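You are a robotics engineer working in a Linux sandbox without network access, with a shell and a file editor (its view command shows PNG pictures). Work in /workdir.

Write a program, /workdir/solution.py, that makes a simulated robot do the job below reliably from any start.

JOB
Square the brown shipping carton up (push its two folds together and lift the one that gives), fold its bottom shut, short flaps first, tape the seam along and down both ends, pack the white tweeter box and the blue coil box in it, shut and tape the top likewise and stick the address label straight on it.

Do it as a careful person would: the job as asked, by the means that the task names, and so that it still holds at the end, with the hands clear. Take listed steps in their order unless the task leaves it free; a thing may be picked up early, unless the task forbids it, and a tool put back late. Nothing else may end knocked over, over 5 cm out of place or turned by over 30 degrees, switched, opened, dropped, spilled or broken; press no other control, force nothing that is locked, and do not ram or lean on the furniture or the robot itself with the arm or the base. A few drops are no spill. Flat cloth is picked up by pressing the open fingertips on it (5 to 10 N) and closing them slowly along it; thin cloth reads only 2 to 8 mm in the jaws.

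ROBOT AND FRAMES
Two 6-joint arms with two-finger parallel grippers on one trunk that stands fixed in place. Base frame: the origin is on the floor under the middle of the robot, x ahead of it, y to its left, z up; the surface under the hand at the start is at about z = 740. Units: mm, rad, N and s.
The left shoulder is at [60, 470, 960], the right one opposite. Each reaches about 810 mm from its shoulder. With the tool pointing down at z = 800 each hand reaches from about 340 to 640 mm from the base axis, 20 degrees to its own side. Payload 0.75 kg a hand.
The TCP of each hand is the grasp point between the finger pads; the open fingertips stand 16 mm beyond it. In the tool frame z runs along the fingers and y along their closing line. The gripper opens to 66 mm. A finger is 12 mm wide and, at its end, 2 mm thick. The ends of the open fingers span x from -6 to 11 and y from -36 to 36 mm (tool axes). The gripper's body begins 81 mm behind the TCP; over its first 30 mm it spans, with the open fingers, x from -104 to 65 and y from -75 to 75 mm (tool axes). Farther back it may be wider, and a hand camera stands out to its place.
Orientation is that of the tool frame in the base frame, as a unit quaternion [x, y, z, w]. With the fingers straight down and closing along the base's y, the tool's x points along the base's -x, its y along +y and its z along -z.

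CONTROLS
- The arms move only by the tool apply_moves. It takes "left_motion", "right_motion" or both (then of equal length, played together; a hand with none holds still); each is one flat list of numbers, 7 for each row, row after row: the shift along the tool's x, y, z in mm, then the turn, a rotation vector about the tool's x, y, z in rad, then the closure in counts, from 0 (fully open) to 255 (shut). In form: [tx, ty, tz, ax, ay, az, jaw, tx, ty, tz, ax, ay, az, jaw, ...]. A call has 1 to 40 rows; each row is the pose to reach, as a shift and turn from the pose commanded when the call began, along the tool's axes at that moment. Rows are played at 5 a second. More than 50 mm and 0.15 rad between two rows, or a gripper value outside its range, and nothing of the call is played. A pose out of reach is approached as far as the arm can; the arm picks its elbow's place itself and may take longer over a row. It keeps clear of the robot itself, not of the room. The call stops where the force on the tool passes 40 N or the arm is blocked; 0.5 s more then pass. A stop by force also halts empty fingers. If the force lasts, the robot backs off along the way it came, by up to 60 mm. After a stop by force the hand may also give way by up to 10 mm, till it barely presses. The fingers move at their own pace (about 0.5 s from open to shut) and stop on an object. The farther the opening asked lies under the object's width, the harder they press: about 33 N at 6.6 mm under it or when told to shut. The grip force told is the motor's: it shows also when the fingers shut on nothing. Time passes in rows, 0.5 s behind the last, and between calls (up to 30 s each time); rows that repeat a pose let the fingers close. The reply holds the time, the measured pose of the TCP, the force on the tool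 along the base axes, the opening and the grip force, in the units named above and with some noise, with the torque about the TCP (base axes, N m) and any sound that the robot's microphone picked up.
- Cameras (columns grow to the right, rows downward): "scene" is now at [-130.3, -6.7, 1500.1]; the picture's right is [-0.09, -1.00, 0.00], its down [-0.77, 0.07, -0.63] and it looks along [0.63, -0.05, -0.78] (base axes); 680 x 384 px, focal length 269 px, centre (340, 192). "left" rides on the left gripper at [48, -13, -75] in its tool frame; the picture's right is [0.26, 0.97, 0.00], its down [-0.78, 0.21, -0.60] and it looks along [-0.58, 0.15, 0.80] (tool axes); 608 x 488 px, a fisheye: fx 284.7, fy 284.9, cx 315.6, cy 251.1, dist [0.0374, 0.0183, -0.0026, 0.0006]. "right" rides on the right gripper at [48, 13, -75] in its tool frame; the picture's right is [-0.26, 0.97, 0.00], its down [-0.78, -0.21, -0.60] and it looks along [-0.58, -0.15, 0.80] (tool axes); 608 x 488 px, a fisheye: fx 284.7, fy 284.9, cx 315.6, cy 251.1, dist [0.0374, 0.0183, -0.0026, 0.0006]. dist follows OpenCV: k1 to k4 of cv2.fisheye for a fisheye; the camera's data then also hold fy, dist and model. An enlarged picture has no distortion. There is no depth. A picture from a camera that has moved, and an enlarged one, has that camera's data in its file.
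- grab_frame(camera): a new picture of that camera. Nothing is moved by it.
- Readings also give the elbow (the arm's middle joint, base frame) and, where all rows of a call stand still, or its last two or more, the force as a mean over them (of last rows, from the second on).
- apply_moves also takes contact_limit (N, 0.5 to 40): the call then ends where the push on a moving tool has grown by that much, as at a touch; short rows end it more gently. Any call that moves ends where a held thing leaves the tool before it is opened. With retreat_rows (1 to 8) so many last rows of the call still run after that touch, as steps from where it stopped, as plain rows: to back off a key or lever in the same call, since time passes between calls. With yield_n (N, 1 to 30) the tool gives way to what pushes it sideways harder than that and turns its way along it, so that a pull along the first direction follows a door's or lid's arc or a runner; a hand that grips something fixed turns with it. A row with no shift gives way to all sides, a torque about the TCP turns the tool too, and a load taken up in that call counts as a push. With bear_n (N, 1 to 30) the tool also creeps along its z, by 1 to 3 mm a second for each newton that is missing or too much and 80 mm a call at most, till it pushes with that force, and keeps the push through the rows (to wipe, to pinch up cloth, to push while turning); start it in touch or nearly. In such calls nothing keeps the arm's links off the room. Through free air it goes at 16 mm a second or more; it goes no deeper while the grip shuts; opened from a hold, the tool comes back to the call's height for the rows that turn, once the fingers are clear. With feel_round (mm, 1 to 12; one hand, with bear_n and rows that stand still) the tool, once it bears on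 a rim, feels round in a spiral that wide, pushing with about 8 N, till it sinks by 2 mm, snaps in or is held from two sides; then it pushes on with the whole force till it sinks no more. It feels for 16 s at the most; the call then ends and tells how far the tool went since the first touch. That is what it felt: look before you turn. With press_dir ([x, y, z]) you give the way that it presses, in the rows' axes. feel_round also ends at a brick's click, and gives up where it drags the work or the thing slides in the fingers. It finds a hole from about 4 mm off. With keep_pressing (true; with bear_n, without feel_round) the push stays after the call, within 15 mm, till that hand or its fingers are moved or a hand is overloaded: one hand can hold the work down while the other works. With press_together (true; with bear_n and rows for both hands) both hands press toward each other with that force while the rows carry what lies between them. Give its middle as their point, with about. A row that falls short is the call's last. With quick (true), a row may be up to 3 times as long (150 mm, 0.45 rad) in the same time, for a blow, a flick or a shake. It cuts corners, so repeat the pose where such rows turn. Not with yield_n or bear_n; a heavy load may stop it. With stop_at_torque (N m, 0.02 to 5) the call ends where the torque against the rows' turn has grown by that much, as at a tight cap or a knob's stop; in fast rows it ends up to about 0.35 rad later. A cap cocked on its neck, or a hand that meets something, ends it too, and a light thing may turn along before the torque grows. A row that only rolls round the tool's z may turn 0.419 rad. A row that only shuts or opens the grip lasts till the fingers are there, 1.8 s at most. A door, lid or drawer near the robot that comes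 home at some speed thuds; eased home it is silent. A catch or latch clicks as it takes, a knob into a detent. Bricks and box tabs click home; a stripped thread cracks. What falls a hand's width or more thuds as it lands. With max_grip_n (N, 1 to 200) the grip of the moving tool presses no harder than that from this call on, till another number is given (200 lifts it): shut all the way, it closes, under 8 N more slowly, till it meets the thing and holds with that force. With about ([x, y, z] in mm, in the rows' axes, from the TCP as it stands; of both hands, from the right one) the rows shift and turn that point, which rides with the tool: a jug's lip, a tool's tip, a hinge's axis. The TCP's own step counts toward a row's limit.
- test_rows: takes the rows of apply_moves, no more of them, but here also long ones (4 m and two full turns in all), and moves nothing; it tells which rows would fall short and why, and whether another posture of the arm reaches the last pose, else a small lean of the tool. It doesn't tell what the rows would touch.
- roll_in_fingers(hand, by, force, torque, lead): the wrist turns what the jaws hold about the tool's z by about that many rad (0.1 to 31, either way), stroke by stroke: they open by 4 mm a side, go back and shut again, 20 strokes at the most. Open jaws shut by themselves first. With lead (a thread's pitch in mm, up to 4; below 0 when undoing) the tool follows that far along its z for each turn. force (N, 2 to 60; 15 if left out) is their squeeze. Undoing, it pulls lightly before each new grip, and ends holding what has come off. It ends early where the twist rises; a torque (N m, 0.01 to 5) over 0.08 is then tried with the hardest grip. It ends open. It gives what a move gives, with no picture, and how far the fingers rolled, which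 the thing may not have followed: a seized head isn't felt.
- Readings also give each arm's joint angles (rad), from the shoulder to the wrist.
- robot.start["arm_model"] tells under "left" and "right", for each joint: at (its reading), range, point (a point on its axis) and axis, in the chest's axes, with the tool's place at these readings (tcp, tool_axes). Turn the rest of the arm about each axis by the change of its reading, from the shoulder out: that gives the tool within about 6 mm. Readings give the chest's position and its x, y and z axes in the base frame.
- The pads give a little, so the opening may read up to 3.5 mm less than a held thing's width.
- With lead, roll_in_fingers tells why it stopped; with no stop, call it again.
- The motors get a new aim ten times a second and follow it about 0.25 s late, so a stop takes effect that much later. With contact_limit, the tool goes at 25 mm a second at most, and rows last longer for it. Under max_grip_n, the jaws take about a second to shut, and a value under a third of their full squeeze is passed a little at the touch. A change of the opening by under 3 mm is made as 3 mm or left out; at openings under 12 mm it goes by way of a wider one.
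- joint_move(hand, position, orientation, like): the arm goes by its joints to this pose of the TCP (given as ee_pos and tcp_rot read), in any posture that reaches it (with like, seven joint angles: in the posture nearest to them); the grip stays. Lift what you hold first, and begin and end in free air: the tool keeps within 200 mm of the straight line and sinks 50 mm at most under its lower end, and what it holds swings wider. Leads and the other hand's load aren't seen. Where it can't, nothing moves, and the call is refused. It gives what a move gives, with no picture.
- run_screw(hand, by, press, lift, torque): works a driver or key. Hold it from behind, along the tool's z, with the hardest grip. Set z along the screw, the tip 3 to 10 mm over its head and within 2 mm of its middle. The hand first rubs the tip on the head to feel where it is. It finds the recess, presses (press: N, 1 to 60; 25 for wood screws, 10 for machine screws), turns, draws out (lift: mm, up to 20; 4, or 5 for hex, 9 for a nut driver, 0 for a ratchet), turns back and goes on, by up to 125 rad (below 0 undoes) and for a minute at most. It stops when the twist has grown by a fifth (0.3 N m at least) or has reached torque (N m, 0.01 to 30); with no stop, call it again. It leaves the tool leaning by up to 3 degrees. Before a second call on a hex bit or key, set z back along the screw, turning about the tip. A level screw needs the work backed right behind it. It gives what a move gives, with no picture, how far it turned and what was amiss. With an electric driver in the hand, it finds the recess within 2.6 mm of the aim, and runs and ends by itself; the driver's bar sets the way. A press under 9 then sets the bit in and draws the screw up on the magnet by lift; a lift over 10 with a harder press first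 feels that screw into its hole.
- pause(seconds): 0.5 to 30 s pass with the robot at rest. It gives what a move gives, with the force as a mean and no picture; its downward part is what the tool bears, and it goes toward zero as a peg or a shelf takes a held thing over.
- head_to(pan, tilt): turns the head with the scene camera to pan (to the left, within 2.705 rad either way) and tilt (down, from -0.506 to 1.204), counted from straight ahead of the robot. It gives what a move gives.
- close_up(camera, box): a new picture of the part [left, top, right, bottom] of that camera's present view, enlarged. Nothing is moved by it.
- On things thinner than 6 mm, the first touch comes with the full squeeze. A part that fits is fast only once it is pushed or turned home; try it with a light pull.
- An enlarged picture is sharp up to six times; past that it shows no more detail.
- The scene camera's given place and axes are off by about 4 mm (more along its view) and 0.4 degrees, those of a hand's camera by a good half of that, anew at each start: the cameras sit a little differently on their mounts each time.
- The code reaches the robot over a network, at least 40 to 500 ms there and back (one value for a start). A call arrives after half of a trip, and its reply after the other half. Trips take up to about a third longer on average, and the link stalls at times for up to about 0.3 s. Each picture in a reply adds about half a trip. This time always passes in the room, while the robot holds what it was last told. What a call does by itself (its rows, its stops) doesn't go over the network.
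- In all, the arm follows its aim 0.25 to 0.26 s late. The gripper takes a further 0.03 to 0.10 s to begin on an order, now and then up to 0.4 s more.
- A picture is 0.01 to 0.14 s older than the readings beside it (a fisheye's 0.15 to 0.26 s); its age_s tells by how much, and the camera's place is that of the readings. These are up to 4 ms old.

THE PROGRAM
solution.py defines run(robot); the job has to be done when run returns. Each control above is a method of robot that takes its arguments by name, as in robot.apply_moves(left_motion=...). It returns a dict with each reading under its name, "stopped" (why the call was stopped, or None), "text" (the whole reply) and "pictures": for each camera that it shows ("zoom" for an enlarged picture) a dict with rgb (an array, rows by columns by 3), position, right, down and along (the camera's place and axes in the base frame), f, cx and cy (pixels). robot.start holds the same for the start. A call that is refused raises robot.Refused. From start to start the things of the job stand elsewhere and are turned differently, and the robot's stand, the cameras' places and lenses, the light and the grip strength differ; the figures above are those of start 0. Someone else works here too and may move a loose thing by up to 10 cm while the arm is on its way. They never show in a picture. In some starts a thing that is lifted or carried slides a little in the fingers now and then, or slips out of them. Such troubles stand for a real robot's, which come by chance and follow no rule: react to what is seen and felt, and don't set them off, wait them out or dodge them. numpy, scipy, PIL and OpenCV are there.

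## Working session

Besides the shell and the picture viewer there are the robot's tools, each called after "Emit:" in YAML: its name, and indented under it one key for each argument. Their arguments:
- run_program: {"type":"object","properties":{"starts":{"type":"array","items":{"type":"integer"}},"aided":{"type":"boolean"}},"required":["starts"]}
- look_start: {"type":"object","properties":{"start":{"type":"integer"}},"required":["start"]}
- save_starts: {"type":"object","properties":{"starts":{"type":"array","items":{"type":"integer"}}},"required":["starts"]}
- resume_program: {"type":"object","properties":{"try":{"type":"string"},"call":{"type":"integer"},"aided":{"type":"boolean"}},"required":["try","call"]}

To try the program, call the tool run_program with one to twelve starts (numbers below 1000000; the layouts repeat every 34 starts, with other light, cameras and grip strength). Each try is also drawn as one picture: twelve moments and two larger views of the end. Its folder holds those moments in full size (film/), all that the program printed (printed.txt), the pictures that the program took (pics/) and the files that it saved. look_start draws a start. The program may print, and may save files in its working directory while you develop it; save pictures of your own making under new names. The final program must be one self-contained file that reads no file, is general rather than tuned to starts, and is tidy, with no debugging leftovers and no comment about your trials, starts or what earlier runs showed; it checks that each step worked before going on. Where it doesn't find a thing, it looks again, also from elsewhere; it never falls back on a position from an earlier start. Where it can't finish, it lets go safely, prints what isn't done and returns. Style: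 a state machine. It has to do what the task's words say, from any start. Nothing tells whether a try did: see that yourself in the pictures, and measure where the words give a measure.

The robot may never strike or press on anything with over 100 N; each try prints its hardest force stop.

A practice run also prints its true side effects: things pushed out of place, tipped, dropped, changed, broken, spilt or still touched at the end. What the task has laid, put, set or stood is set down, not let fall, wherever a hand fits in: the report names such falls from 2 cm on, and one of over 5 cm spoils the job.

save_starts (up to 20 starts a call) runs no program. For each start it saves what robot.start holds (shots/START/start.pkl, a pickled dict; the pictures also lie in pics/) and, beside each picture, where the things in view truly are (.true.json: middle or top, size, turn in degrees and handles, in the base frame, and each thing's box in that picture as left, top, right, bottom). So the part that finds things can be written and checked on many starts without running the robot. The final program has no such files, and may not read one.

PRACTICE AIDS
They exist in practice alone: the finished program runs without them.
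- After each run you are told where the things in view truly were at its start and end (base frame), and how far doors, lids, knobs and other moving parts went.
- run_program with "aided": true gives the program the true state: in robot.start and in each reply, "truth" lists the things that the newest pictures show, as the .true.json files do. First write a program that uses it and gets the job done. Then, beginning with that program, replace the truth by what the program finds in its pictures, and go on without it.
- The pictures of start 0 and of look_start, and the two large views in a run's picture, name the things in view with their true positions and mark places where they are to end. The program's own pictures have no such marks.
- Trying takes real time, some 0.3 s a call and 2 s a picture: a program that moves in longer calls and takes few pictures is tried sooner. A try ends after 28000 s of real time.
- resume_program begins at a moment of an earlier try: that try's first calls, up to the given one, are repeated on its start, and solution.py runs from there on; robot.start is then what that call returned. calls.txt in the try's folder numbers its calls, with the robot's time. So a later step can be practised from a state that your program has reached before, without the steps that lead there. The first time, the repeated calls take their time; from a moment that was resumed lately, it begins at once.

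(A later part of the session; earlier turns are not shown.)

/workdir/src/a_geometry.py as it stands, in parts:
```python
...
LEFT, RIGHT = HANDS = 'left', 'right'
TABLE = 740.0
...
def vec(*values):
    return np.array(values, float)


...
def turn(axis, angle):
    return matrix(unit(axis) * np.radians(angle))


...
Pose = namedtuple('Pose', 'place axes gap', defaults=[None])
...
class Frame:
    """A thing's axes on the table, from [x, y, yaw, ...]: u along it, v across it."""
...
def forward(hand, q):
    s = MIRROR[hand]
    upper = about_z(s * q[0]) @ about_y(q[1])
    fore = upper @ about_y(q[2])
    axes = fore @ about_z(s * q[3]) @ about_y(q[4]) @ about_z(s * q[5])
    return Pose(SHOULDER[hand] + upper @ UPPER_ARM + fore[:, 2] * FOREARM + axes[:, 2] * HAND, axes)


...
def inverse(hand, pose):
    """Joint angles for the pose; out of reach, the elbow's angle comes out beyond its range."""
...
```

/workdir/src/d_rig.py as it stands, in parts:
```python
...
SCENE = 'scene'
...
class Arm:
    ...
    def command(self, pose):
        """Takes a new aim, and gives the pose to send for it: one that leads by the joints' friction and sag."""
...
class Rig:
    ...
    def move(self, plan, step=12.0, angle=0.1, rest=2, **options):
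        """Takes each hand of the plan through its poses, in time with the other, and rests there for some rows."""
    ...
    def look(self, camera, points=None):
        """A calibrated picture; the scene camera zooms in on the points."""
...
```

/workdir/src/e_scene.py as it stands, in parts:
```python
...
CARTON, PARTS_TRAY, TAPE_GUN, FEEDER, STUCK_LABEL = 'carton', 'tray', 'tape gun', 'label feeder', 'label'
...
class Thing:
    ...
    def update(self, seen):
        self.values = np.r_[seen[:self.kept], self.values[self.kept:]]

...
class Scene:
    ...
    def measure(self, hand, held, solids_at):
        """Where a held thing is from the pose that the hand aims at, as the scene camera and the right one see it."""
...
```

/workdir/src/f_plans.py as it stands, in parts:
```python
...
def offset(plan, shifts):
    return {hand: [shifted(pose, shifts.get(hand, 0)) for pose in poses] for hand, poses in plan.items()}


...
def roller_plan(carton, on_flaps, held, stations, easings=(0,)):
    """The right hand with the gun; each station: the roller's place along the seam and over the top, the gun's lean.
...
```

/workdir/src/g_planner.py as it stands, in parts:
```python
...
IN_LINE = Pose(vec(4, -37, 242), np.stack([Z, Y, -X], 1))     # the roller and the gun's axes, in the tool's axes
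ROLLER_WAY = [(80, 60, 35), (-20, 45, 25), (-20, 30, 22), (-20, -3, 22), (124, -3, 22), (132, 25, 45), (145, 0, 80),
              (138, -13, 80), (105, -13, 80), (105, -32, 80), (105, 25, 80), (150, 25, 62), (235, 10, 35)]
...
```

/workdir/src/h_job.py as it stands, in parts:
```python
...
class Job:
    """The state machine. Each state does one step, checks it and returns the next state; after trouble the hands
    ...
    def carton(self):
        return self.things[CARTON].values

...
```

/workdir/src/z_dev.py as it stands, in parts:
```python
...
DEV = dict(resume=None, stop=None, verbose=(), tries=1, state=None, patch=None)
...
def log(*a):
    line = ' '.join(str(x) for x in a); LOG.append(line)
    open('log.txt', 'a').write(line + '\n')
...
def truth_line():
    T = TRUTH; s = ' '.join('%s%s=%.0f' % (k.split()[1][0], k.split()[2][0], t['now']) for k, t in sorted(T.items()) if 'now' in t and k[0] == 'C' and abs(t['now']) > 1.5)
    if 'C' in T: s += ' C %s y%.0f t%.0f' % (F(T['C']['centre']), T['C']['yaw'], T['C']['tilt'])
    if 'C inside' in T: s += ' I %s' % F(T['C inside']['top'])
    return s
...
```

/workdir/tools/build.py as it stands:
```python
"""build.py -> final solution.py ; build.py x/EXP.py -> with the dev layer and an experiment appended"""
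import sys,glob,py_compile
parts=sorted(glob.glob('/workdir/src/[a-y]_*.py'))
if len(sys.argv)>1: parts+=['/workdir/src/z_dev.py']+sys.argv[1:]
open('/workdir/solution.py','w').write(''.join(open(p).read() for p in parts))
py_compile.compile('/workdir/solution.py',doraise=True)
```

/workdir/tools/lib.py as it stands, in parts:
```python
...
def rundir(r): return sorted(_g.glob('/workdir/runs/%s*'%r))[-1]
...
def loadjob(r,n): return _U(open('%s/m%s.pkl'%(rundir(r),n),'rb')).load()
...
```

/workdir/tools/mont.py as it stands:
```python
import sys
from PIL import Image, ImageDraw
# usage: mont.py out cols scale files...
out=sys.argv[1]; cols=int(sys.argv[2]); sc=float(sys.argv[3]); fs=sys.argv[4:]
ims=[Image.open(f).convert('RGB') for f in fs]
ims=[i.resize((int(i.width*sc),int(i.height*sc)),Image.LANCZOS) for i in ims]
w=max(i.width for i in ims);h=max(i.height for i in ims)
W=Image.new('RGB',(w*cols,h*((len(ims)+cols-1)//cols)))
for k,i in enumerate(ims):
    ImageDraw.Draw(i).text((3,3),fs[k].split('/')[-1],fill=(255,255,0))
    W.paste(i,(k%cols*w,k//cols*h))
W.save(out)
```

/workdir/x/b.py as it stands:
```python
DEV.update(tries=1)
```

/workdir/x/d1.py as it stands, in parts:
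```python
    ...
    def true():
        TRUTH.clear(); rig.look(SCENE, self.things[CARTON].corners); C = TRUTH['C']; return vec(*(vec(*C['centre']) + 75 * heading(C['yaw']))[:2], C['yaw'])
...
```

```bash
cd /workdir; for r in runs/131_start2{21,26,28,29,31,32,35} runs/129_start2{05,06,10,11}; do echo "== $r"; awk '/STATE tape/{n++} n==1 && /STATE check_tape/{exit} n==1' $r/log.txt | cut -c1-130 | sed -n 4,9p; done; ls runs/131_start222/pics | sed -n 60,110p | tr '\n' ' '
```

```text
== runs/131_start221
  gun 274 0.83/65 in -28,-40,244 at 371,-147,967 lean 24 side 1 err -1,1,1
  m 275 r 343,-199,1171 lag 5,-3,-5 g22 F-3,-3,-5
  gun 277 0.78/65 in -31,-41,245 at 360,-147,948 lean 22 side 1 err 0,1,1
  m 279 r 291,-526,990 lag -3,0,-5 g22 F-7,10,-3
  gun 281 0.71/59 in -13,-40,245 at 318,-307,922 lean 80 side -0 err -2,1,2
  m 282 r 302,-521,979 lag -1,-1,-3 g22 F2,-4,1
== runs/131_start226
  gun 263 0.74/51 in -26,-48,252 at 324,-193,960 lean 24 side -2 err 2,4,2
  m 264 r 314,-248,1180 lag 3,-5,-5 g22 F14,7,9
  gun 266 0.77/61 in -26,-48,254 at 328,-189,947 lean 22 side -1 err 3,4,0
  m 268 r 266,-577,1004 lag -3,-1,-7 g22 F-5,11,-3
  gun 270 0.64/55 in -16,-49,252 at 300,-354,919 lean 77 side -0 err 6,2,1
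  m 271 r 274,-571,983 lag -3,0,-4 g22 F-1,-3,1
== runs/131_start228
  gun 360 0.83/72 in -39,-46,242 at 396,-164,968 lean 24 side 2 err -5,5,2
  m 361 r 369,-212,1176 lag 3,-3,-1 g22 F1,-0,2
  gun 363 0.85/63 in -40,-46,240 at 384,-158,951 lean 22 side 0 err -4,4,2
  m 365 r 334,-539,991 lag -2,1,-3 g22 F-8,10,-2
  gun 367 0.65/55 in -33,-43,245 at 360,-317,922 lean 81 side -0 err -4,3,2
  m 368 r 341,-538,977 lag -2,-1,-3 g22 F-3,0,1
== runs/131_start229
  gun 295 0.80/61 in -38,-49,240 at 363,-152,967 lean 24 side 2 err -2,2,0
  m 296 r 331,-202,1173 lag 6,-6,-3 g22 F2,-0,2
  gun 298 0.85/64 in -40,-47,241 at 346,-145,949 lean 22 side 0 err -2,2,0
  m 300 r 298,-530,993 lag -3,0,-4 g22 F-8,10,-3
  gun 302 0.65/50 in -18,-45,245 at 309,-309,922 lean 80 side -0 err -2,1,1
  m 303 r 311,-526,981 lag 0,-1,-2 g22 F1,-1,0
== runs/131_start231
  gun 291 0.70/50 in -33,-47,247 at 362,-172,963 lean 24 side 1 err 6,3,1
  m 292 r 337,-229,1178 lag 4,-6,-4 g22 F15,6,8
  gun 294 0.82/61 in -34,-47,248 at 348,-170,949 lean 22 side -0 err 7,3,-0
  m 296 r 309,-558,995 lag -2,2,-3 g22 F-8,11,-3
  gun 298 0.70/62 in -25,-47,250 at 329,-334,920 lean 79 side -0 err 7,1,1
  m 299 r 317,-557,981 lag -2,-1,-1 g22 F1,-4,1
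== runs/131_start232
  gun 304 0.80/57 in -46,-44,245 at 374,-154,970 lean 25 side 2 err -1,6,1
  m 305 r 342,-211,1176 lag 6,-6,-4 g22 F2,0,2
  gun 307 0.79/57 in -44,-46,247 at 355,-154,947 lean 22 side -0 err -0,6,0
  m 309 r 303,-542,992 lag -2,-1,-6 g22 F-8,9,-3
  gun 311 0.69/52 in -31,-46,247 at 330,-317,920 lean 80 side -0 err 1,4,1
  m 312 r 314,-534,983 lag -0,-1,-2 g22 F0,-3,1
== runs/131_start235
  gun 296 0.76/59 in -38,-40,242 at 353,-194,969 lean 24 side 1 err 1,0,1
  m 297 r 328,-246,1176 lag 4,-5,1 g22 F2,0,4
  gun 299 0.81/62 in -38,-39,242 at 340,-189,950 lean 22 side -0 err 2,1,-0
  m 301 r 302,-570,1002 lag -2,-1,-4 g22 F-7,13,-3
  gun 303 0.67/55 in -28,-41,246 at 320,-352,917 lean 77 side -0 err -0,1,2
  m 304 r 310,-571,980 lag -0,-2,-4 g22 F1,-4,1
== runs/129_start205
  gun 305 0.81/61 in -32,-47,248 at 331,-187,963 lean 25 side -1 err 1,-1,1
  m 306 r 312,-246,1180 lag 4,-6,-2 g22 F14,5,8
  gun 308 0.80/59 in -33,-46,249 at 324,-187,950 lean 22 side -0 err 1,-2,-0
  m 310 r 293,-558,1037 lag -3,-2,-6 g22 F-4,8,-4
  gun 312 0.60/52 in -19,-54,248 at 303,-357,913 lean 66 side -0 err 3,-2,-0
  m 313 r 302,-570,984 lag -1,0,-2 g22 F-1,1,1
== runs/129_start206
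  gun 299 0.83/64 in -31,-41,251 at 392,-167,966 lean 22 side 3 err 4,0,0
  m 300 r 365,-210,1180 lag 2,0,-3 g22 F1,-0,4
  gun 302 0.88/67 in -29,-34,251 at 378,-150,952 lean 23 side -0 err 3,1,0
  m 304 r 318,-544,987 lag -2,1,-6 g22 F-7,11,-2
  gun 306 0.57/52 in -25,-42,250 at 354,-323,912 lean 79 side 0 err 4,-2,-0
  m 307 r 327,-536,981 lag -1,1,-3 g22 F-0,-3,1
== runs/129_start210
  gun 283 0.71/59 in -38,-45,243 at 362,-163,962 lean 24 side 1 err -2,-3,2
  m 284 r 336,-219,1175 lag 2,-6,-2 g22 F0,-1,1
  gun 286 0.83/62 in -38,-48,245 at 351,-162,947 lean 22 side -0 err -1,-3,1
  m 288 r 307,-549,994 lag -2,-3,-4 g22 F-8,12,-3
  gun 290 0.56/45 in -26,-44,247 at 328,-323,924 lean 81 side -0 err -5,-2,1
  m 291 r 312,-540,981 lag -1,0,-3 g22 F1,-4,1
== runs/129_start211
  gun 288 0.64/49 in -44,-45,241 at 368,-170,968 lean 24 side 2 err 1,-1,3
  m 289 r 342,-221,1172 lag 3,-4,-3 g22 F3,0,4
  gun 291 0.81/51 in -42,-44,244 at 352,-160,948 lean 24 side -2 err 4,-3,0
  m 293 r 306,-548,993 lag -2,-1,-6 g22 F-7,12,-4
  gun 295 0.65/50 in -32,-43,244 at 333,-328,920 lean 80 side -0 err -1,-1,2
  m 296 r 315,-539,981 lag -1,1,-4 g22 F-1,-1,0
063_right.png 067_right.json 067_right.png 070_right.json 070_right.png 074_zoom.json 074_zoom.png 075_zoom.json 075_zoom.png 076_zoom.json 076_zoom.png 077_zoom.json 077_zoom.png 078_zoom.json 078_zoom.png 080_zoom.json 080_zoom.png 081_zoom.json 081_zoom.png 082_zoom.json 082_zoom.png 083_zoom.json 083_zoom.png 084_zoom.json 084_zoom.png 085_zoom.json 085_zoom.png 088_zoom.json 088_zoom.png 089_left.json 089_left.png 110_zoom.json 110_zoom.png 111_zoom.json 111_zoom.png 112_zoom.json 112_zoom.png 113_zoom.json 113_zoom.png 115_zoom.json 115_zoom.png 116_left.json 116_left.png 135_zoom.json 135_zoom.png 136_zoom.json 136_zoom.png 137_zoom.json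 137_zoom.png 138_zoom.json 138_zoom.png 
```

```bash
cd /workdir; ls runs/131_start222/pics/*.png | sed 's/.*\///' | awk -F_ '$1>=340 && $1<=375' | tr '\n' ' '; python3 tools/mont.py scratch/m.png 2 1.0 runs/131_start222/pics/372_right.png runs/131_start222/pics/431_right.png runs/131_start229/pics/358_right.png runs/131_start221/pics/$(ls runs/131_start221/pics | grep right.png | awk -F_ '$1>=330' | head -1)
```

```text
346_zoom.png 347_right.png 350_zoom.png 351_right.png 353_zoom.png 354_right.png 358_zoom.png 359_right.png 361_zoom.png 362_right.png 370_zoom.png 372_right.png 
```

View /workdir/scratch/m.png

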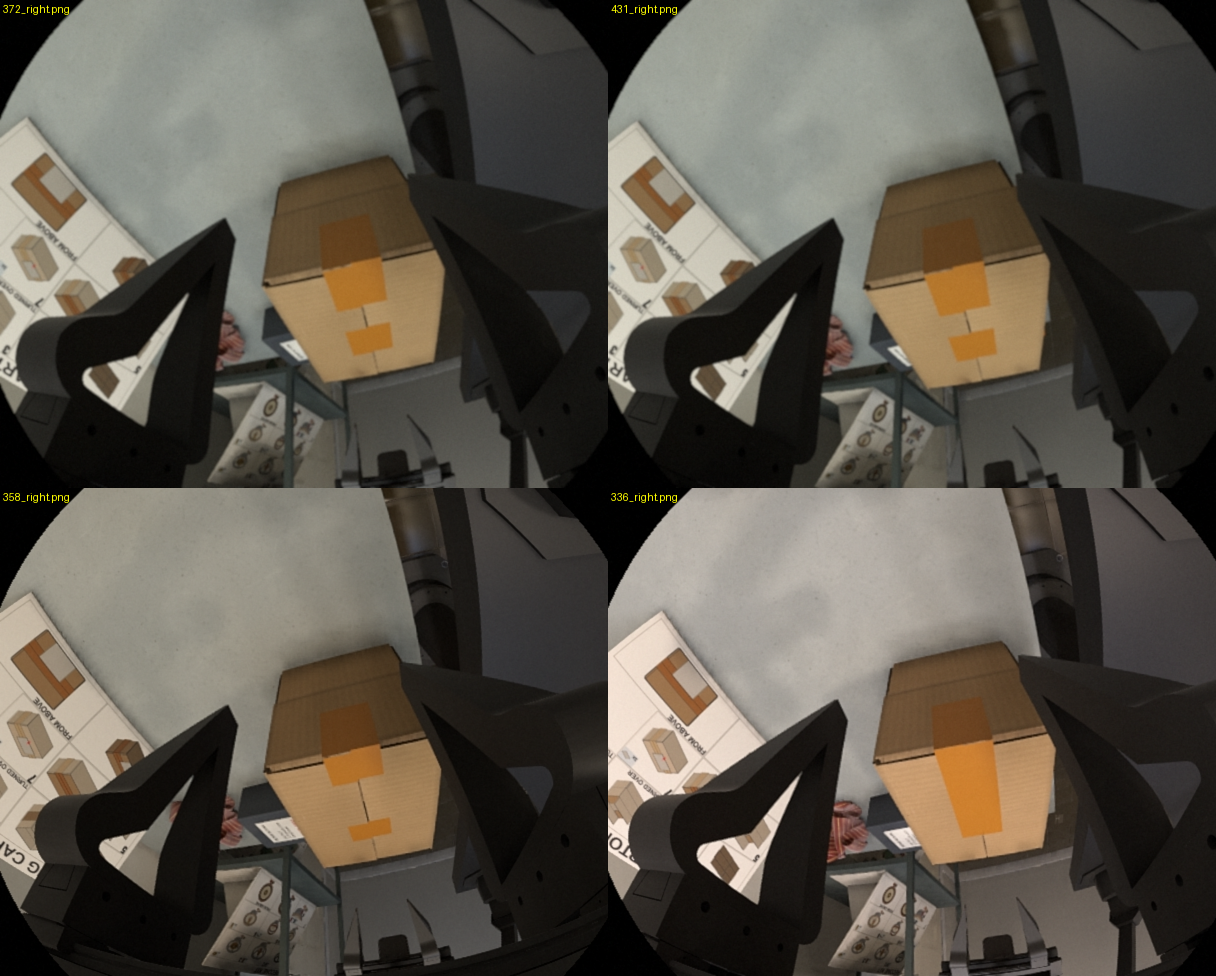

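```bash
cd /workdir; cat tools/lib.py; python3 tools/build.py x/b.py; cat > scratch/tg.py <<'E'
import sys; sys.path.insert(0,'/workdir/tools')
from lib import *
for run,m,held in (('131_start222','m301',(-51,-48,245)),('131_start229','m289',(-40,-47,241)),('131_start221','m268',(-31,-41,245))):
    job=loadjob(run,m) if False else None
E
sed -n 1,251p src/a_geometry.py | grep -n "def " 
```

```text
"""dev helper: from lib import * gives the program's names plus drawing aids"""
import glob as _g,pickle,json,time,sys,os
for _f in sorted(_g.glob('/workdir/src/[a-y]_*.py')): exec(compile(open(_f).read(),_f,'exec'),globals())
np.set_printoptions(precision=1,suppress=True,linewidth=200)
def loadpic(f):
    c=json.load(open(f.replace('.png','.json')))
    for k in ('position','right','down','along'): c[k]=np.array(c[k])
    c['rgb']=cv2.imread(f)[:,:,::-1].copy();c['maps']={};c['cast']=0.03;return c
def draw(pic,solids,col=(0,255,0),im=None):
    if im is None: im=np.ascontiguousarray(pic['rgb'][:,:,::-1]).copy()
    for p in outline(pic,solids,(),3).pixels: im[int(p[1]),int(p[0])]=col
    return im
def wire(pic,solids,col=(0,255,0),im=None):
    if im is None: im=np.ascontiguousarray(pic['rgb'][:,:,::-1]).copy()
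    for s in solids:
        c=corners(s)
        for a,b in s.shape.edges:
            P=project(pic,np.linspace(c[a],c[b],6))
            if np.abs(P).max()<5000: cv2.polylines(im,[(P*16-8).astype(np.int32)],False,col,1,cv2.LINE_AA,4)
    return im
def mont(ims,cols,scale=1,out='/workdir/scratch/m.png'):
    H=max(i.shape[0] for i in ims);W=max(i.shape[1] for i in ims);rows=-(-len(ims)//cols);M=np.zeros((rows*H,cols*W,3),np.uint8)
    for k,i in enumerate(ims): M[k//cols*H:k//cols*H+i.shape[0],k%cols*W:k%cols*W+i.shape[1]]=i
    cv2.imwrite(out,cv2.resize(M,None,fx=scale,fy=scale,interpolation=cv2.INTER_AREA))
def truth_of(s):
    T={}
    for c in ('scene','left','right'):
        for t in json.load(open(f'/workdir/shots/{s}/pics/000_{c}.true.json'))['things']: T[t['name'].replace('brown shipping carton','C').strip()]=t
    return T
def hits(pic,solids,others=(),reach=4,k=2,crop=True,pad=25):
    """contour points: green = edge found within 2px, red = not, blue = hidden"""
    L=outline(pic,solids,others,5);off,good,hid=edges_near(pic,L,reach)
    im=cv2.resize(np.ascontiguousarray(pic['rgb'][:,:,::-1]),None,fx=k,fy=k,interpolation=cv2.INTER_CUBIC)
    for p,n,o,g,h in zip(L.pixels,L.normals,off,good,hid):
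        cv2.circle(im,tuple((p*k).astype(int)),1,(0,255,0) if g and abs(o)<2 else (0,255,255) if g else (255,0,0) if h else (0,0,255),-1)
    if crop and len(L.pixels):
        a=np.maximum(L.pixels.min(0)-pad,0).astype(int)*k;b=(L.pixels.max(0)+pad).astype(int)*k;im=im[a[1]:b[1],a[0]:b[0]]
    return im
def truevals(T):
    V={}
    for k,nm in ((CARTON,'C'),(PARTS_TRAY,'orange parts tray'),('white','white tweeter box'),('blue','blue coil box'),(TAPE_GUN,'red tape gun'),(FEEDER,'address label')):
        if nm in T:
            c=vec(*T[nm]['centre']);y=T[nm]['yaw']
            if k==CARTON: c=c+75*heading(y)
            if k==TAPE_GUN: c=vec(*T[nm]['handles'][0])
            if k==FEEDER: y+=90
            V[k]=vec(c[0],c[1],y)
    return V
def models(): return {CARTON:flat_carton,PARTS_TRAY:tray,'white':functools.partial(box,'white'),'blue':functools.partial(box,'blue'),TAPE_GUN:resting_gun,FEEDER:feeder}
def fitin(im,W,H):
    s=min(W/im.shape[1],H/im.shape[0]);return cv2.resize(im,None,fx=s,fy=s,interpolation=cv2.INTER_AREA)
lying_gun=resting_gun
import types as _t
class _U(pickle.Unpickler):
    def persistent_load(s,k): return None if k=='ROBOT' else globals()[k]
def rundir(r): return sorted(_g.glob('/workdir/runs/%s*'%r))[-1]
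def loadfit(r,n):
    thing,pics,others,f=_U(open('%s/fit%s.pkl'%(rundir(r),n),'rb')).load()
    for p in pics: p['rgb']=cv2.imdecode(p['rgb'],1);p.setdefault('cast',colour_cast({'rgb':cv2.imread('%s/pics/000_%s.png'%(rundir(r),p['camera']))[:,:,::-1].copy()}) if os.path.exists(rundir(r)+'/pics/000_scene.png') else 0.03)
    return thing,pics,others,f
def loadjob(r,n): return _U(open('%s/m%s.pkl'%(rundir(r),n),'rb')).load()
def why(hand,poses):
    """what limits a path"""
    worst=(1e9,)
    for i,(a,b) in enumerate(zip(poses,poses[1:])):
        for p in filled([a,b]):
            q,w,pts=inverse(hand,p),wrist(hand,p),hull(p)
            c={**{'q%dlo'%(k+1):np.degrees(q-LOWEST)[k] for k in range(6)},**{'q%dhi'%(k+1):np.degrees(HIGHEST-q)[k] for k in range(6)},'rad':(np.hypot(w[0],w[1])-175)/3,'plat':(np.maximum(pts[:,0]-PLATFORM[0],pts[:,2]-PLATFORM[2]).min()-5)/3}
            k=min(c,key=c.get);worst=min(worst,(c[k],k,i))
    return '%3.0f %s@%d'%worst
LAY=pickle.load(open('/workdir/scratch/layouts.pkl','rb'))
def scene_of(n,away=True):
    V,edges=LAY[n];sc=Scene(None);sc.things.update({k:Thing(m,V[k]) for k,m in models().items()});sc.front,sc.left,sc.back=edges;pl=Planner(sc)
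    if away:
        t=sc.things[PARTS_TRAY].values.copy();d=pl.tray_away(t)-t
        for k in (PARTS_TRAY,*BOXES): sc.things[k].values=sc.things[k].values+d
    return sc,pl
def F(v): return ','.join('%.0f' % x for x in np.ravel(v))
30:def check(condition, complaint):
35:def vec(*values):
39:def norm(v):
43:def unit(v):
47:def at(point, z):
52:def matrix(rotvec):
56:def rotvec(rotation):
60:def turn(axis, angle):
64:def sin(angle):
68:def cos(angle):
72:def heading(angle):
76:def azimuth(v):
80:def wrap(angle, period=360):
84:def ramp(x, low, high):
88:def tool(toward, tilt=0.0, roll=0.0):
93:def flush(toward, tilt, wall):
105:def put(point, axes, gap=None, on=TIP):
110:def shifted(pose, by, gap=None):
114:def between(a, b, share):
121:    def __init__(self, values):
125:    def __call__(self, along, across=0.0, up=0.0):
129:def apart(a, b):
134:def steps(a, b, length, angle):
155:def about_z(a):
160:def about_y(a):
165:def forward(hand, q):
173:def wrist(hand, pose):
177:def inverse(hand, pose):
190:def hull(pose):
196:def room(hand, pose):
204:def filled(poses):
213:def swept(plan):
218:def ease(plan):
228:def best(options, rating, enough=8.0):
238:def choose(options, rating, what, enough=8.0):
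244:def least(ratings):
```

```bash
cd /workdir; cat > scratch/tg.py <<'E'
import sys; sys.path.insert(0,'/workdir/tools')
from lib import *
for run,m,held in (('131_start222',301,(-51,-48,245)),('131_start229',289,(-40,-47,241)),('131_start221',268,(-31,-41,245)),('129_start205',None,(-33,-46,249)),('131_start231',None,(-34,-47,248))):
    if m is None: m=int([l.split()[2] for l in open(rundir(run)+'/log.txt') if l.startswith('STATE tape')][0])
    job=loadjob(run,m); arm=job.arms[RIGHT]
    # held with turn guessed from the place
    a=IN_LINE.place; h=vec(*held); R=turn(Y,np.degrees(np.arctan2(h[0],h[2])-np.arctan2(a[0],a[2])))
    H=Pose(h,R@IN_LINE.axes)
    print(run,job.carton[:3],'err',np.degrees(arm.errors[:6]),'trim',arm.trim)
    plan=roller_plan(job.carton,True,H,[(-20,30,22),(-20,10,22)]+[(x,-3,22) for x in range(-20,125,16)],range(0,13,3))[RIGHT]
    arm.aim=plan[0]
    for p in plan[1:]:
        s=arm.command(p); true=forward(RIGHT,inverse(RIGHT,s)+arm.errors[:6])
        print('  q',np.degrees(inverse(RIGHT,p)),'slack',arm.slack,'lead at roller',(true.place+true.axes@h)-(p.place+p.axes@h))
E
python3 scratch/tg.py
```

```text
131_start222 [ 338.8 -165.4  -96.8] err [ 0.5  0.2 -0.3 -1.4 -0.3 -2.5] trim [[ 0.   0.   0.1  0.5 -0.   0.1]
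 [ 0.  -0.3 -0.2 -0.5  0.3  0.7]]
  q [ 32.1   6.2  62.7  26.  105.8  44.9] slack [ 1.  -1.   0.2 -1.  -0.2 -0.2] lead at roller [  8.6 -10.   12. ]
  q [ 32.1   5.1  66.7  25.7 103.1  43.5] slack [ 1. -1.  1. -1. -1. -1.] lead at roller [  8.1 -10.3  10.2]
  q [ 30.2   3.   69.4  25.9 103.4  41.5] slack [-0.2 -1.   1.   0.2  0.2 -1. ] lead at roller [ 1.1 -3.9 11. ]
  q [ 28.1   1.1  71.8  26.  103.8  39.5] slack [-1. -1.  1.  1.  1. -1.] lead at roller [-3.3  0.6 11.5]
  q [ 25.9  -0.7  74.   26.1 104.4  37.3] slack [-1. -1.  1.  1.  1. -1.] lead at roller [-3.3  0.6 10.8]
  q [ 23.6  -2.4  76.   26.2 105.1  35.2] slack [-1. -1.  1.  1.  1. -1.] lead at roller [-3.3  0.7 10.2]
  q [ 21.2  -3.9  77.7  26.3 105.9  32.9] slack [-1. -1.  1.  1.  1. -1.] lead at roller [-3.2  0.8  9.6]
  q [ 18.6  -5.3  79.3  26.3 106.8  30.5] slack [-1. -1.  1.  1.  1. -1.] lead at roller [-3.2  0.9  9.1]
  q [ 16.   -6.6  80.7  26.3 107.9  28.1] slack [-1. -1.  1.  1.  1. -1.] lead at roller [-3.1  0.9  8.6]
  q [ 13.2  -7.7  81.9  26.3 109.   25.6] slack [-1.  -1.   1.   0.6  1.  -1. ] lead at roller [-2.3 -1.2  7.4]
  q [ 10.4  -8.7  82.9  26.2 110.1  22.9] slack [-1.  -1.   1.  -0.3  1.  -1. ] lead at roller [-1.  -5.9  5.6]
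131_start229 [ 341.8 -167.5  -93.8] err [-0.  -0.1  0.1  0.1  0.9  3.3] trim [[ 0.   0.1 -0.   0.7  0.   0.6]
 [ 0.  -0.6 -0.  -0.7  0.3  0.6]]
  q [ 32.2   6.   63.8  24.6 104.4  41.5] slack [ 1.  -1.   0.2 -1.  -0.2 -0.2] lead at roller [ 10.4 -10.   12.5]
  q [ 32.2   5.1  67.6  24.4 101.7  40.3] slack [ 1. -1.  1. -1. -1. -1.] lead at roller [10.6 -9.8 10.6]
  q [ 30.2   3.1  70.1  24.5 102.   38.2] slack [-0.2 -1.   1.   0.2  0.2 -1. ] lead at roller [ 2.3 -3.5 11.5]
  q [ 28.1   1.3  72.4  24.7 102.5  36.1] slack [-1. -1.  1.  1.  1. -1.] lead at roller [-2.9  0.9 12.1]
  q [ 25.8  -0.4  74.4  24.8 103.   33.9] slack [-1. -1.  1.  1.  1. -1.] lead at roller [-2.9  1.  11.4]
  q [ 23.4  -1.9  76.2  25.  103.7  31.7] slack [-1. -1.  1.  1.  1. -1.] lead at roller [-2.9  1.1 10.8]
  q [ 21.   -3.3  77.8  25.1 104.5  29.4] slack [-1. -1.  1.  1.  1. -1.] lead at roller [-2.8  1.1 10.3]
  q [ 18.4  -4.5  79.3  25.1 105.4  27. ] slack [-1. -1.  1.  1.  1. -1.] lead at roller [-2.8  1.2  9.8]
  q [ 15.8  -5.6  80.5  25.1 106.4  24.5] slack [-1. -1.  1.  1.  1. -1.] lead at roller [-2.7  1.3  9.3]
  q [ 13.   -6.6  81.6  25.1 107.4  22. ] slack [-1.  -1.   1.   0.8  1.  -1. ] lead at roller [-2.2  0.   8.5]
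  q [ 10.2  -7.4  82.4  25.  108.5  19.4] slack [-1.  -1.   1.   0.1  1.  -1. ] lead at roller [-1.1 -4.1  6.8]
131_start221 [ 355.4 -164.9  -97.5] err [-0.7 -0.1  0.5  1.4  0.3  0.9] trim [[ 0.3  0.  -0.1  0.4 -0.1  0. ]
 [-0.3 -0.3 -0.  -0.4  0.1  0. ]]
  q [ 31.7   5.2  64.5  22.6 101.6  43.9] slack [ 1.  -1.   0.2 -1.  -0.2 -0.2] lead at roller [ 8.4 -7.  11.1]
  q [31.7  4.3 68.4 22.4 98.9 42.7] slack [ 1. -1.  1. -1. -1. -1.] lead at roller [ 8.1 -7.3  9.2]
  q [29.7  2.2 71.  22.7 99.1 40.7] slack [-0.2 -1.   1.   0.2  0.2 -1. ] lead at roller [ 4.3 -4.8  9.4]
  q [27.6  0.3 73.4 23.  99.5 38.7] slack [-1. -1.  1.  1.  1. -1.] lead at roller [ 1.7 -2.9  9.5]
  q [ 25.4  -1.5  75.6  23.2 100.   36.6] slack [-1. -1.  1.  1.  1. -1.] lead at roller [ 1.6 -2.9  8.8]
  q [ 23.1  -3.2  77.5  23.5 100.6  34.4] slack [-1. -1.  1.  1.  1. -1.] lead at roller [ 1.4 -2.9  8.2]
  q [ 20.6  -4.7  79.2  23.7 101.4  32.1] slack [-1. -1.  1.  1.  1. -1.] lead at roller [ 1.2 -2.9  7.6]
  q [ 18.1  -6.1  80.8  23.9 102.3  29.7] slack [-1. -1.  1.  1.  1. -1.] lead at roller [ 1.1 -2.9  7.1]
  q [ 15.4  -7.4  82.1  24.1 103.2  27.3] slack [-1. -1.  1.  1.  1. -1.] lead at roller [ 0.9 -2.9  6.6]
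  q [ 12.6  -8.5  83.3  24.2 104.2  24.7] slack [-1. -1.  1.  1.  1. -1.] lead at roller [ 0.7 -2.9  6.2]
  q [  9.7  -9.5  84.3  24.3 105.3  22.1] slack [-1. -1.  1.  1.  1. -1.] lead at roller [ 0.6 -2.8  5.8]
129_start205 [ 322.2 -208.1  -92.1] err [ 1.7  0.5 -0.5 -4.3 -0.2  2.6] trim [[ 0.2  0.2 -0.   0.4 -0.2  0.3]
 [-0.3 -0.7 -0.  -0.4  0.2  0.3]]
  q [ 28.   -2.1  72.5  24.1 104.7  35.6] slack [ 1.  -1.   0.2 -1.  -0.2 -0.2] lead at roller [ 7.7 -6.9 10.4]
  q [ 28.   -3.   76.1  23.8 102.2  34.5] slack [ 1. -1.  1. -1. -1. -1.] lead at roller [ 7.4 -7.1  8.9]
  q [ 25.6  -4.5  77.9  24.  102.9  32.2] slack [-0.2 -1.   1.   0.2  0.2 -1. ] lead at roller [ 3.5 -3.2  9.5]
  q [ 23.   -5.9  79.4  24.2 103.8  29.8] slack [-1. -1.  1.  1.  1. -1.] lead at roller [ 1.1 -0.5  9.8]
  q [ 20.3  -7.1  80.8  24.4 104.8  27.3] slack [-1. -1.  1.  1.  1. -1.] lead at roller [ 1.  -0.5  9.3]
  q [ 17.5  -8.2  81.9  24.5 105.8  24.8] slack [-1. -1.  1.  1.  1. -1.] lead at roller [ 1.  -0.5  8.8]
  q [ 14.6  -9.2  82.9  24.5 106.9  22.1] slack [-1. -1.  1.  1.  1. -1.] lead at roller [ 1.  -0.6  8.3]
  q [ 11.6 -10.   83.7  24.5 108.1  19.4] slack [-1. -1.  1.  1.  1. -1.] lead at roller [ 0.9 -0.6  7.9]
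  q [  8.6 -10.6  84.4  24.5 109.3  16.6] slack [-1.  -1.   1.   0.6  1.  -1. ] lead at roller [ 1.3 -2.3  7. ]
  q [  5.5 -11.1  84.8  24.4 110.5  13.7] slack [-1.  -1.   1.  -0.4  1.  -1. ] lead at roller [ 1.9 -6.5  5.5]
  q [  2.3 -11.4  85.2  24.2 111.8  10.7] slack [-1. -1.  1. -1.  1. -1.] lead at roller [ 1.9 -9.2  4.5]
131_start231 [ 346.5 -190.9  -93.6] err [ 0.8  0.3 -0.5 -1.8 -1.2  0.4] trim [[ 0.   0.   0.3  0.5 -0.   0.5]
 [ 0.  -0.5  0.3 -0.5  0.   0.5]]
  q [ 28.8   3.6  65.5  24.1 105.1  38.2] slack [ 1.  -1.   0.2 -1.  -0.2 -0.2] lead at roller [ 7.4 -8.8  9.9]
  q [ 28.8   2.7  69.4  23.8 102.4  37. ] slack [ 1. -1.  1. -1. -1. -1.] lead at roller [ 6.6 -9.2  7.2]
  q [ 26.6   1.   71.6  24.  102.9  34.9] slack [-0.2 -1.   1.   0.2  0.2 -1. ] lead at roller [-0.5 -2.9  8.1]
  q [ 24.3  -0.6  73.5  24.2 103.5  32.6] slack [-1. -1.  1.  1.  1. -1.] lead at roller [-5.   1.5  8.6]
  q [ 21.9  -2.1  75.2  24.4 104.2  30.4] slack [-1. -1.  1.  1.  1. -1.] lead at roller [-4.9  1.6  8.1]
  q [ 19.4  -3.4  76.7  24.5 105.   28. ] slack [-1. -1.  1.  1.  1. -1.] lead at roller [-4.8  1.8  7.6]
  q [ 16.8  -4.5  78.   24.6 105.9  25.6] slack [-1. -1.  1.  1.  1. -1.] lead at roller [-4.7  1.9  7.2]
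  q [ 14.1  -5.5  79.1  24.6 106.9  23.1] slack [-1. -1.  1.  1.  1. -1.] lead at roller [-4.6  2.1  6.9]
  q [ 11.3  -6.4  80.1  24.7 107.9  20.5] slack [-1. -1.  1.  1.  1. -1.] lead at roller [-4.5  2.2  6.5]
  q [  8.4  -7.1  80.8  24.6 109.   17.8] slack [-1.  -1.   1.   0.7  1.  -1. ] lead at roller [-4.   0.7  5.7]
  q [  5.5  -7.7  81.4  24.5 110.2  15.1] slack [-1.  -1.   1.  -0.1  1.  -1. ] lead at roller [-3.1 -3.4  4.2]
```

```bash
cd /workdir; grep -n "def measure" -A28 src/e_scene.py; cat > x/tg.py <<'E'
def traced(self):
    for first, last in ((0, 2), (2, 3)):
        self.held_gun = self.scene.measure(RIGHT, self.held_gun, gun)
        self.rig.move(roller_plan(self.carton, self.on_flaps, self.held_gun, ROLLER_WAY[first:last], range(0, 13, 3)), step=8, angle=0.06, rest=4)
    self.held_gun = self.scene.measure(RIGHT, self.held_gun, gun)
    f = Frame(self.carton)
    for x in range(-20, 125, 16):
        self.rig.move(roller_plan(self.carton, self.on_flaps, self.held_gun, [(x, -3, 22)], range(0, 13, 3)), step=8, angle=0.06, rest=1)
        h = self.scene.measure(RIGHT, self.held_gun, gun); a = self.arms[RIGHT].aim; r = a.place + a.axes @ h.place - f.middle
        log('   X', x, 'roller along %.0f across %.0f z %.1f' % (r @ f.u, r @ f.v, r[2] + TABLE), 'miss', np.round(np.degrees(inverse(RIGHT, a) - self.arms[RIGHT].joints - self.arms[RIGHT].errors[:6]) * 10), truth_line())
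    self.rig.move(roller_plan(self.carton, self.on_flaps, self.held_gun, [(132, 25, 45), (150, 25, 62), (235, 10, 35)], range(0, 13, 3)), step=8, angle=0.06, rest=4)
    self.rig.look(SCENE, self.things[CARTON].corners)
    raise Halt
Job.tape = traced; traced.__name__ = 'tape'
DEV.update(resume='131_start222/m301')
E
python3 tools/build.py x/tg.py
```

```text
200:    def measure(self, hand, held, solids_at):
201-        """Where a held thing is from the pose that the hand aims at, as the scene camera and the right one see it."""
202-        aim, errors = self.rig.arms[hand].aim, self.rig.arms[RIGHT].errors
203-
204-        def moved(values):
205-            return Pose(values[:3] + matrix(values[3:6]) @ held.place, matrix(values[3:6]) @ held.axes)
206-
207-        def solids(values):
208-            return solids_at(aim.place + aim.axes @ moved(values).place, aim.axes @ moved(values).axes)
209-
210-        def model(values):
211-            return solids(values), [far, corrected(near, errors + np.pad(values[6:], (0, 7)))]
212-
213-        far, near = self.rig.look(SCENE, skeleton(solids(np.zeros(6)))), self.rig.look(RIGHT)
214-        fits = (fit(model, np.eye(11)[4] * pivot, [8, 8, 8, 0.12, 0.12, 0.004] + [0.006] * 5, self.in_front(None), (40, 25, 14, 8, 5, 4))
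215-                for pivot in (0, 0.2, -0.2, 0.4))
216-        found = best(fits, lambda found: found.share, 0.5)[1]
217-        check(found.share > 0.3 and found.count >= 20, f'the {hand} hand has lost what it held')
218-        return moved(found.values)
219-
220-    def reach_for(self, name, planner):
221-        """Takes the hands to the start of the plan for a thing, and follows the thing if it is moved meanwhile."""
222-        thing = self.locate(name)
223-        for _ in range(4):
224-            plan, before = planner(thing.values), thing.values
225-            for hand, poses in plan.items():
226-                self.travel(hand, poses[0], rest=4)
227-            if not (self.glance(name, SCENE, *plan) or self.glance(name, SCENE)):
228-                self.park(*self.free_hands)
```

Emit:
resume_program:
  try: "131_start222"
  call: 301
  aided: true

```text
start 222: the program ran to its end; ended at 753 s after 41 calls; force stops 0; side effects: ship tray was pushed out of place; ship carton back bottom is still touched; ship carton front bottom is still touched; ship gun is still touched; picture: runs/132_start222/film.png
truly, at the start (base frame, mm): brown shipping carton middle [402.0, -367.0, 742.0], turned -74.0 degrees; white tweeter box middle [310.0, 0.0, 769.0], turned -92.0 degrees; brown shipping carton inside top [359.0, -379.0, 818.0], turned -74.0 degrees; blue coil box middle [310.0, -90.0, 765.0], turned -88.0 degrees; address label middle [462.0, 3.0, 815.0], turned -88.0 degrees; orange parts tray middle [310.0, -45.0, 746.0], turned -90.0 degrees; brown shipping carton back bottom flap middle [357.0, -535.0, 751.0], turned to 0.0 degrees (shut 90.0, open 0.0); brown shipping carton front bottom flap middle [317.0, -391.0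, 742.0], turned to 0.0 degrees (shut 90.0, open 0.0); brown shipping carton left bottom flap middle [311.0, -356.0, 748.0], turned to 0.0 degrees (shut 90.0, open 0.0); label feeder middle [488.0, 4.0, 777.0], turned -88.0 degrees; brown shipping carton back wall middle [443.0, -511.0, 751.0], turned to 178.0 degrees (shut 90.0, open 0.0); brown shipping carton left wall middle [393.0, -333.0, 748.0], turned to 2.0 degrees (shut 90.0, open 0.0); brown shipping carton back top flap middle [528.0, -487.0, 751.0], turned to 0.0 degrees (shut 90.0, open 0.0); brown shipping carton front top flap middle [488.0, -343.0, 742.0], turned to 0.0 degrees (shut 90.0, open 0.0); brown shipping carton left top flap middle [475.0, -310.0, 748.0], turned to 0.0 degrees (shut 90.0, open 0.0); red tape gun middle [411.0, -706.0, 769.0], turned 14.0 degrees
truly, at the end (base frame, mm): brown shipping carton middle [262.0, -158.0, 866.0], turned -98.0 degrees; white tweeter box middle [308.0, 127.0, 769.0], turned -92.0 degrees; brown shipping carton inside top [338.0, -169.0, 911.0], turned -98.0 degrees; blue coil box middle [307.0, 37.0, 765.0], turned -88.0 degrees; address label middle [462.0, 3.0, 815.0], turned -88.0 degrees; brown shipping carton left bottom flap middle [349.0, -94.0, 913.0], turned to 90.9 degrees (shut 90.0, open 0.0); brown shipping carton left wall middle [353.0, -57.0, 866.0], turned to 90.9 degrees (shut 90.0, open 0.0); brown shipping carton back bottom flap middle [376.0, -171.0, 917.0], turned to 90.1 degrees (shut 90.0, open 0.0); brown shipping carton front bottom flap middle [299.0, -163.0, 917.0], turned to 90.4 degrees (shut 90.0, open 0.0); brown shipping carton back wall middle [414.0, -177.0, 866.0], turned to 89.1 degrees (shut 90.0, open 0.0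); red tape gun middle [295.0, -442.0, 1072.0], turned 84.0 degrees; brown shipping carton left top flap middle [353.0, -57.0, 781.0], turned to 0.1 degrees (shut 90.0, open 0.0); brown shipping carton right bottom flap middle [327.0, -240.0, 912.0], turned to 91.1 degrees (shut 90.0, open 0.0); brown shipping carton front top flap middle [261.0, -158.0, 778.0], turned to -0.5 degrees (shut 90.0, open 0.0); brown shipping carton right wall middle [323.0, -278.0, 866.0], turned to 90.9 degrees (shut 90.0, open 0.0); label feeder middle [488.0, 4.0, 777.0], turned -88.0 degrees
truly, parts that move: brown shipping carton back bottom flap turns from 90 (shut) to 0 (open) degrees: 0 at the start, -31.5 to 90.3 on the way, 90.1 at the end; brown shipping carton front bottom flap turns from 90 (shut) to 0 (open) degrees: 0 at the start, 0 to 90.4 on the way, 90.4 at the end; brown shipping carton left bottom flap turns from 90 (shut) to 0 (open) degrees: 0 at the start, 0 to 161.3 on the way, 90.9 at the end; brown shipping carton back wall turns from 90 (shut) to 0 (open) degrees: 178 at the start, 45 to 178 on the way, 89.1 at the end; brown shipping carton left wall turns from 90 (shut) to 0 (open) degrees: 2 at the start, 2 to 135 on the way, 90.9 at the end; brown shipping carton back top flap turns from 90 (shut) to 0 (open) degrees: 0 at the start, -0.4 to 3.7 on the way, 3.1 at the end; brown shipping carton front top flap turns from 90 (shut) to 0 (open) degrees: 0 at the start, -1 to 3.2 on the way, -0.5 at the end; brown shipping carton left top flap turns from 90 (shut) to 0 (open) degrees: 0 at the start, 0 to 0.1 on the way, 0.1 at the end
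tape 301 | calls 342
```

```bash
cd /workdir; cut -c1-170 runs/132_start222/log.txt; ls runs/132_start222/pics | grep png | tail -3
```

```text
STATE tape 301 t=702
  gun 303 0.63/63 in -33,-45,248 at 515,-587,892 lean 17 side 17 err 2,0,-1
  m 305 r 333,-217,1192 lag 4,-8,-2 g22 F-11,-7,-16
  gun 307 0.82/58 in -47,-47,244 at 354,-151,966 lean 24 side 1 err 1,4,1
  m 308 r 327,-202,1178 lag 6,-7,-2 g22 F2,-0,2
  gun 310 0.86/62 in -49,-47,245 at 344,-145,948 lean 22 side 0 err 3,2,0
  m 311 r 320,-203,1159 lag 1,-7,10 g22 F9,6,15
  gun 313 0.85/63 in -47,-37,235 at 341,-140,930 lean 23 side 1 err 3,3,-0
   X -20 roller along -25 across -1 z 929.9 miss [ 4. 10. 11. 13. -6. -7.] bb=90 bt=3 bw=89 fb=90 lb=91 lw=91 rb=91 rw=91 C 262,-158,866 y-98 t90 I 338,-168,911
  m 314 r 315,-211,1157 lag -2,0,8 g22 F11,9,10
  gun 316 0.93/63 in -43,-22,244 at 336,-139,928 lean 26 side -0 err 5,3,-3
   X -4 roller along -26 across -6 z 928.1 miss [-1.  6.  7. -2. -0. -1.] bb=90 bt=3 bw=89 fb=90 lb=91 lw=91 rb=91 rw=91 C 262,-158,866 y-98 t90 I 338,-168,911
  m 317 r 312,-227,1157 lag -3,-0,8 g22 F12,8,9
  gun 319 0.93/66 in -40,-23,242 at 331,-156,930 lean 26 side -0 err 3,2,-1
   X 12 roller along -8 across -9 z 929.7 miss [-1.  8.  4. -3. -1. -1.] bb=90 bt=3 bw=89 fb=90 lb=91 lw=91 rb=91 rw=91 C 262,-158,866 y-98 t90 I 338,-168,911
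  m 320 r 310,-242,1156 lag -3,1,7 g22 F11,8,9
  gun 322 0.88/50 in -38,-19,246 at 327,-167,929 lean 27 side -2 err 5,1,-3
   X 28 roller along 3 across -12 z 928.5 miss [-1.  7.  5. -4. -0.  0.] bb=90 bt=3 bw=89 fb=90 lb=91 lw=91 rb=91 rw=91 C 262,-158,866 y-98 t90 I 338,-168,911
  m 323 r 308,-257,1156 lag -3,2,7 g22 F11,7,10
  gun 325 0.88/61 in -39,-19,244 at 327,-184,930 lean 26 side -0 err 3,2,-1
   X 44 roller along 20 across -10 z 929.6 miss [-2.  7.  5. -6.  0. -2.] bb=90 bt=3 bw=89 fb=90 lb=91 lw=91 rb=91 rw=91 C 262,-158,866 y-98 t90 I 338,-168,911
  m 326 r 306,-274,1156 lag -3,1,7 g22 F11,6,8
  gun 328 0.89/56 in -38,-21,244 at 323,-201,930 lean 26 side -1 err 3,2,-1
   X 60 roller along 38 across -11 z 929.7 miss [-0.  6.  6. -6. -3. -1.] bb=90 bt=3 bw=89 fb=90 lb=91 lw=91 rb=91 rw=91 C 262,-158,866 y-98 t90 I 338,-168,911
  m 329 r 303,-289,1156 lag -4,1,7 g22 F10,6,10
  gun 331 0.87/60 in -39,-21,244 at 323,-217,929 lean 26 side -0 err 4,1,-1
   X 76 roller along 53 across -10 z 929.4 miss [ 1.  9.  3. -9. -2. -0.] bb=90 bt=3 bw=89 fb=90 lb=91 lw=91 rb=91 rw=91 C 262,-158,866 y-98 t90 I 338,-168,911
  m 332 r 301,-304,1156 lag -4,2,7 g22 F11,5,10
  gun 334 0.91/63 in -39,-19,244 at 321,-231,929 lean 26 side -0 err 3,1,-1
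   X 92 roller along 68 across -10 z 929.4 miss [-1.  9.  2. -9.  1. -3.] bb=90 bt=3 bw=89 fb=90 lb=91 lw=91 rb=91 rw=91 C 262,-158,866 y-98 t90 I 338,-168,911
  m 335 r 299,-320,1155 lag -5,2,6 g22 F10,4,10
  gun 337 0.92/65 in -37,-18,245 at 317,-246,930 lean 26 side -1 err 4,1,-1
   X 108 roller along 83 across -12 z 929.5 miss [ -1.  10.   1. -10.  -0.  -2.] bb=90 bt=3 bw=89 fb=90 lb=91 lw=91 rb=91 rw=91 C 262,-158,866 y-98 t90 I 338,-168,911
  m 338 r 298,-335,1156 lag -4,4,7 g22 F10,4,11
  gun 340 0.85/57 in -38,-17,246 at 316,-260,930 lean 27 side -1 err 3,1,-1
   X 124 roller along 97 across -11 z 929.5 miss [ -1.   9.   2. -12.   0.  -2.] bb=90 bt=3 bw=89 fb=90 lb=91 lw=91 rb=91 rw=91 C 262,-158,866 y-98 t90 I 338,-168,911
  m 341 r 279,-507,1144 lag -3,-8,-0 g22 F2,-2,-12
386_zoom.png
387_right.png
389_zoom.png
```

```bash
cd /workdir; python3 tools/mont.py scratch/m.png 2 0.9 runs/132_start222/pics/389_zoom.png runs/132_start222/pics/368_zoom.png runs/132_start222/pics/369_right.png runs/132_start222/pics/387_right.png; ls runs/132_start222/pics | grep png | tr '\n' ' '
```

```text
348_zoom.png 349_right.png 352_zoom.png 353_right.png 355_zoom.png 356_right.png 358_zoom.png 359_right.png 361_zoom.png 362_right.png 364_zoom.png 365_right.png 368_zoom.png 369_right.png 371_zoom.png 372_right.png 374_zoom.png 375_right.png 377_zoom.png 378_right.png 380_zoom.png 381_right.png 383_zoom.png 384_right.png 386_zoom.png 387_right.png 389_zoom.png 
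```

View /workdir/scratch/m.png

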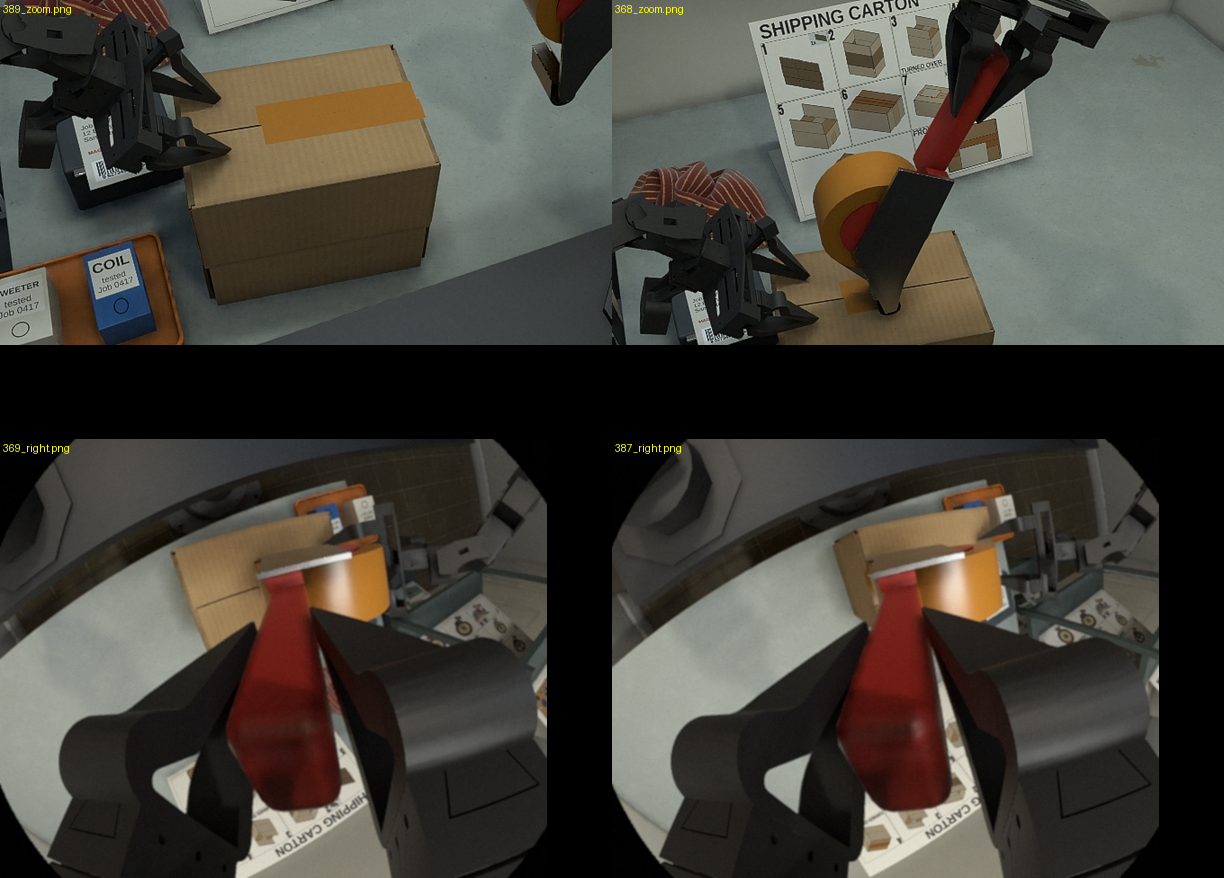

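```bash
cd /workdir; cat > x/tg.py <<'E'
def traced(self):
    f = Frame(self.carton)
    def go(st, side=0, step=8):
        plan = roller_plan(self.carton, self.on_flaps, self.held_gun, st, range(0, 13, 3))
        self.rig.move(offset(plan, {RIGHT: f.v * side}), step=step, angle=0.06, rest=4)
    for depth, side, step in ((-3, 0, 8), (-3, -0, 4), (-7, 0, 8), (-3, 10, 8)):
        for first, last in ((0, 2), (2, 3)):
            self.held_gun = self.scene.measure(RIGHT, self.held_gun, gun)
            go(ROLLER_WAY[first:last])
        self.held_gun = self.scene.measure(RIGHT, self.held_gun, gun)
        go([(-20, depth, 22), (124, depth, 22)], side, step)
        h = self.scene.measure(RIGHT, self.held_gun, gun); a = self.arms[RIGHT].aim; r = a.place + a.axes @ h.place - f.middle
        log('   X', depth, side, step, 'roller along %.0f across %.0f z %.1f' % (r @ f.u, r @ f.v, r[2] + TABLE))
        go([(132, 25, 45), (150, 25, 62), (235, 10, 35), (260, 90, 25)])
        cv2.imwrite('tape_%d_%d_%d.png' % (-depth, side, step), self.rig.look(SCENE, self.things[CARTON].corners)['rgb'][:, :, ::-1])
    raise Halt
Job.tape = traced; traced.__name__ = 'tape'
DEV.update(resume='131_start222/m301')
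E
python3 tools/build.py x/tg.py
```

```text
(no output)
```

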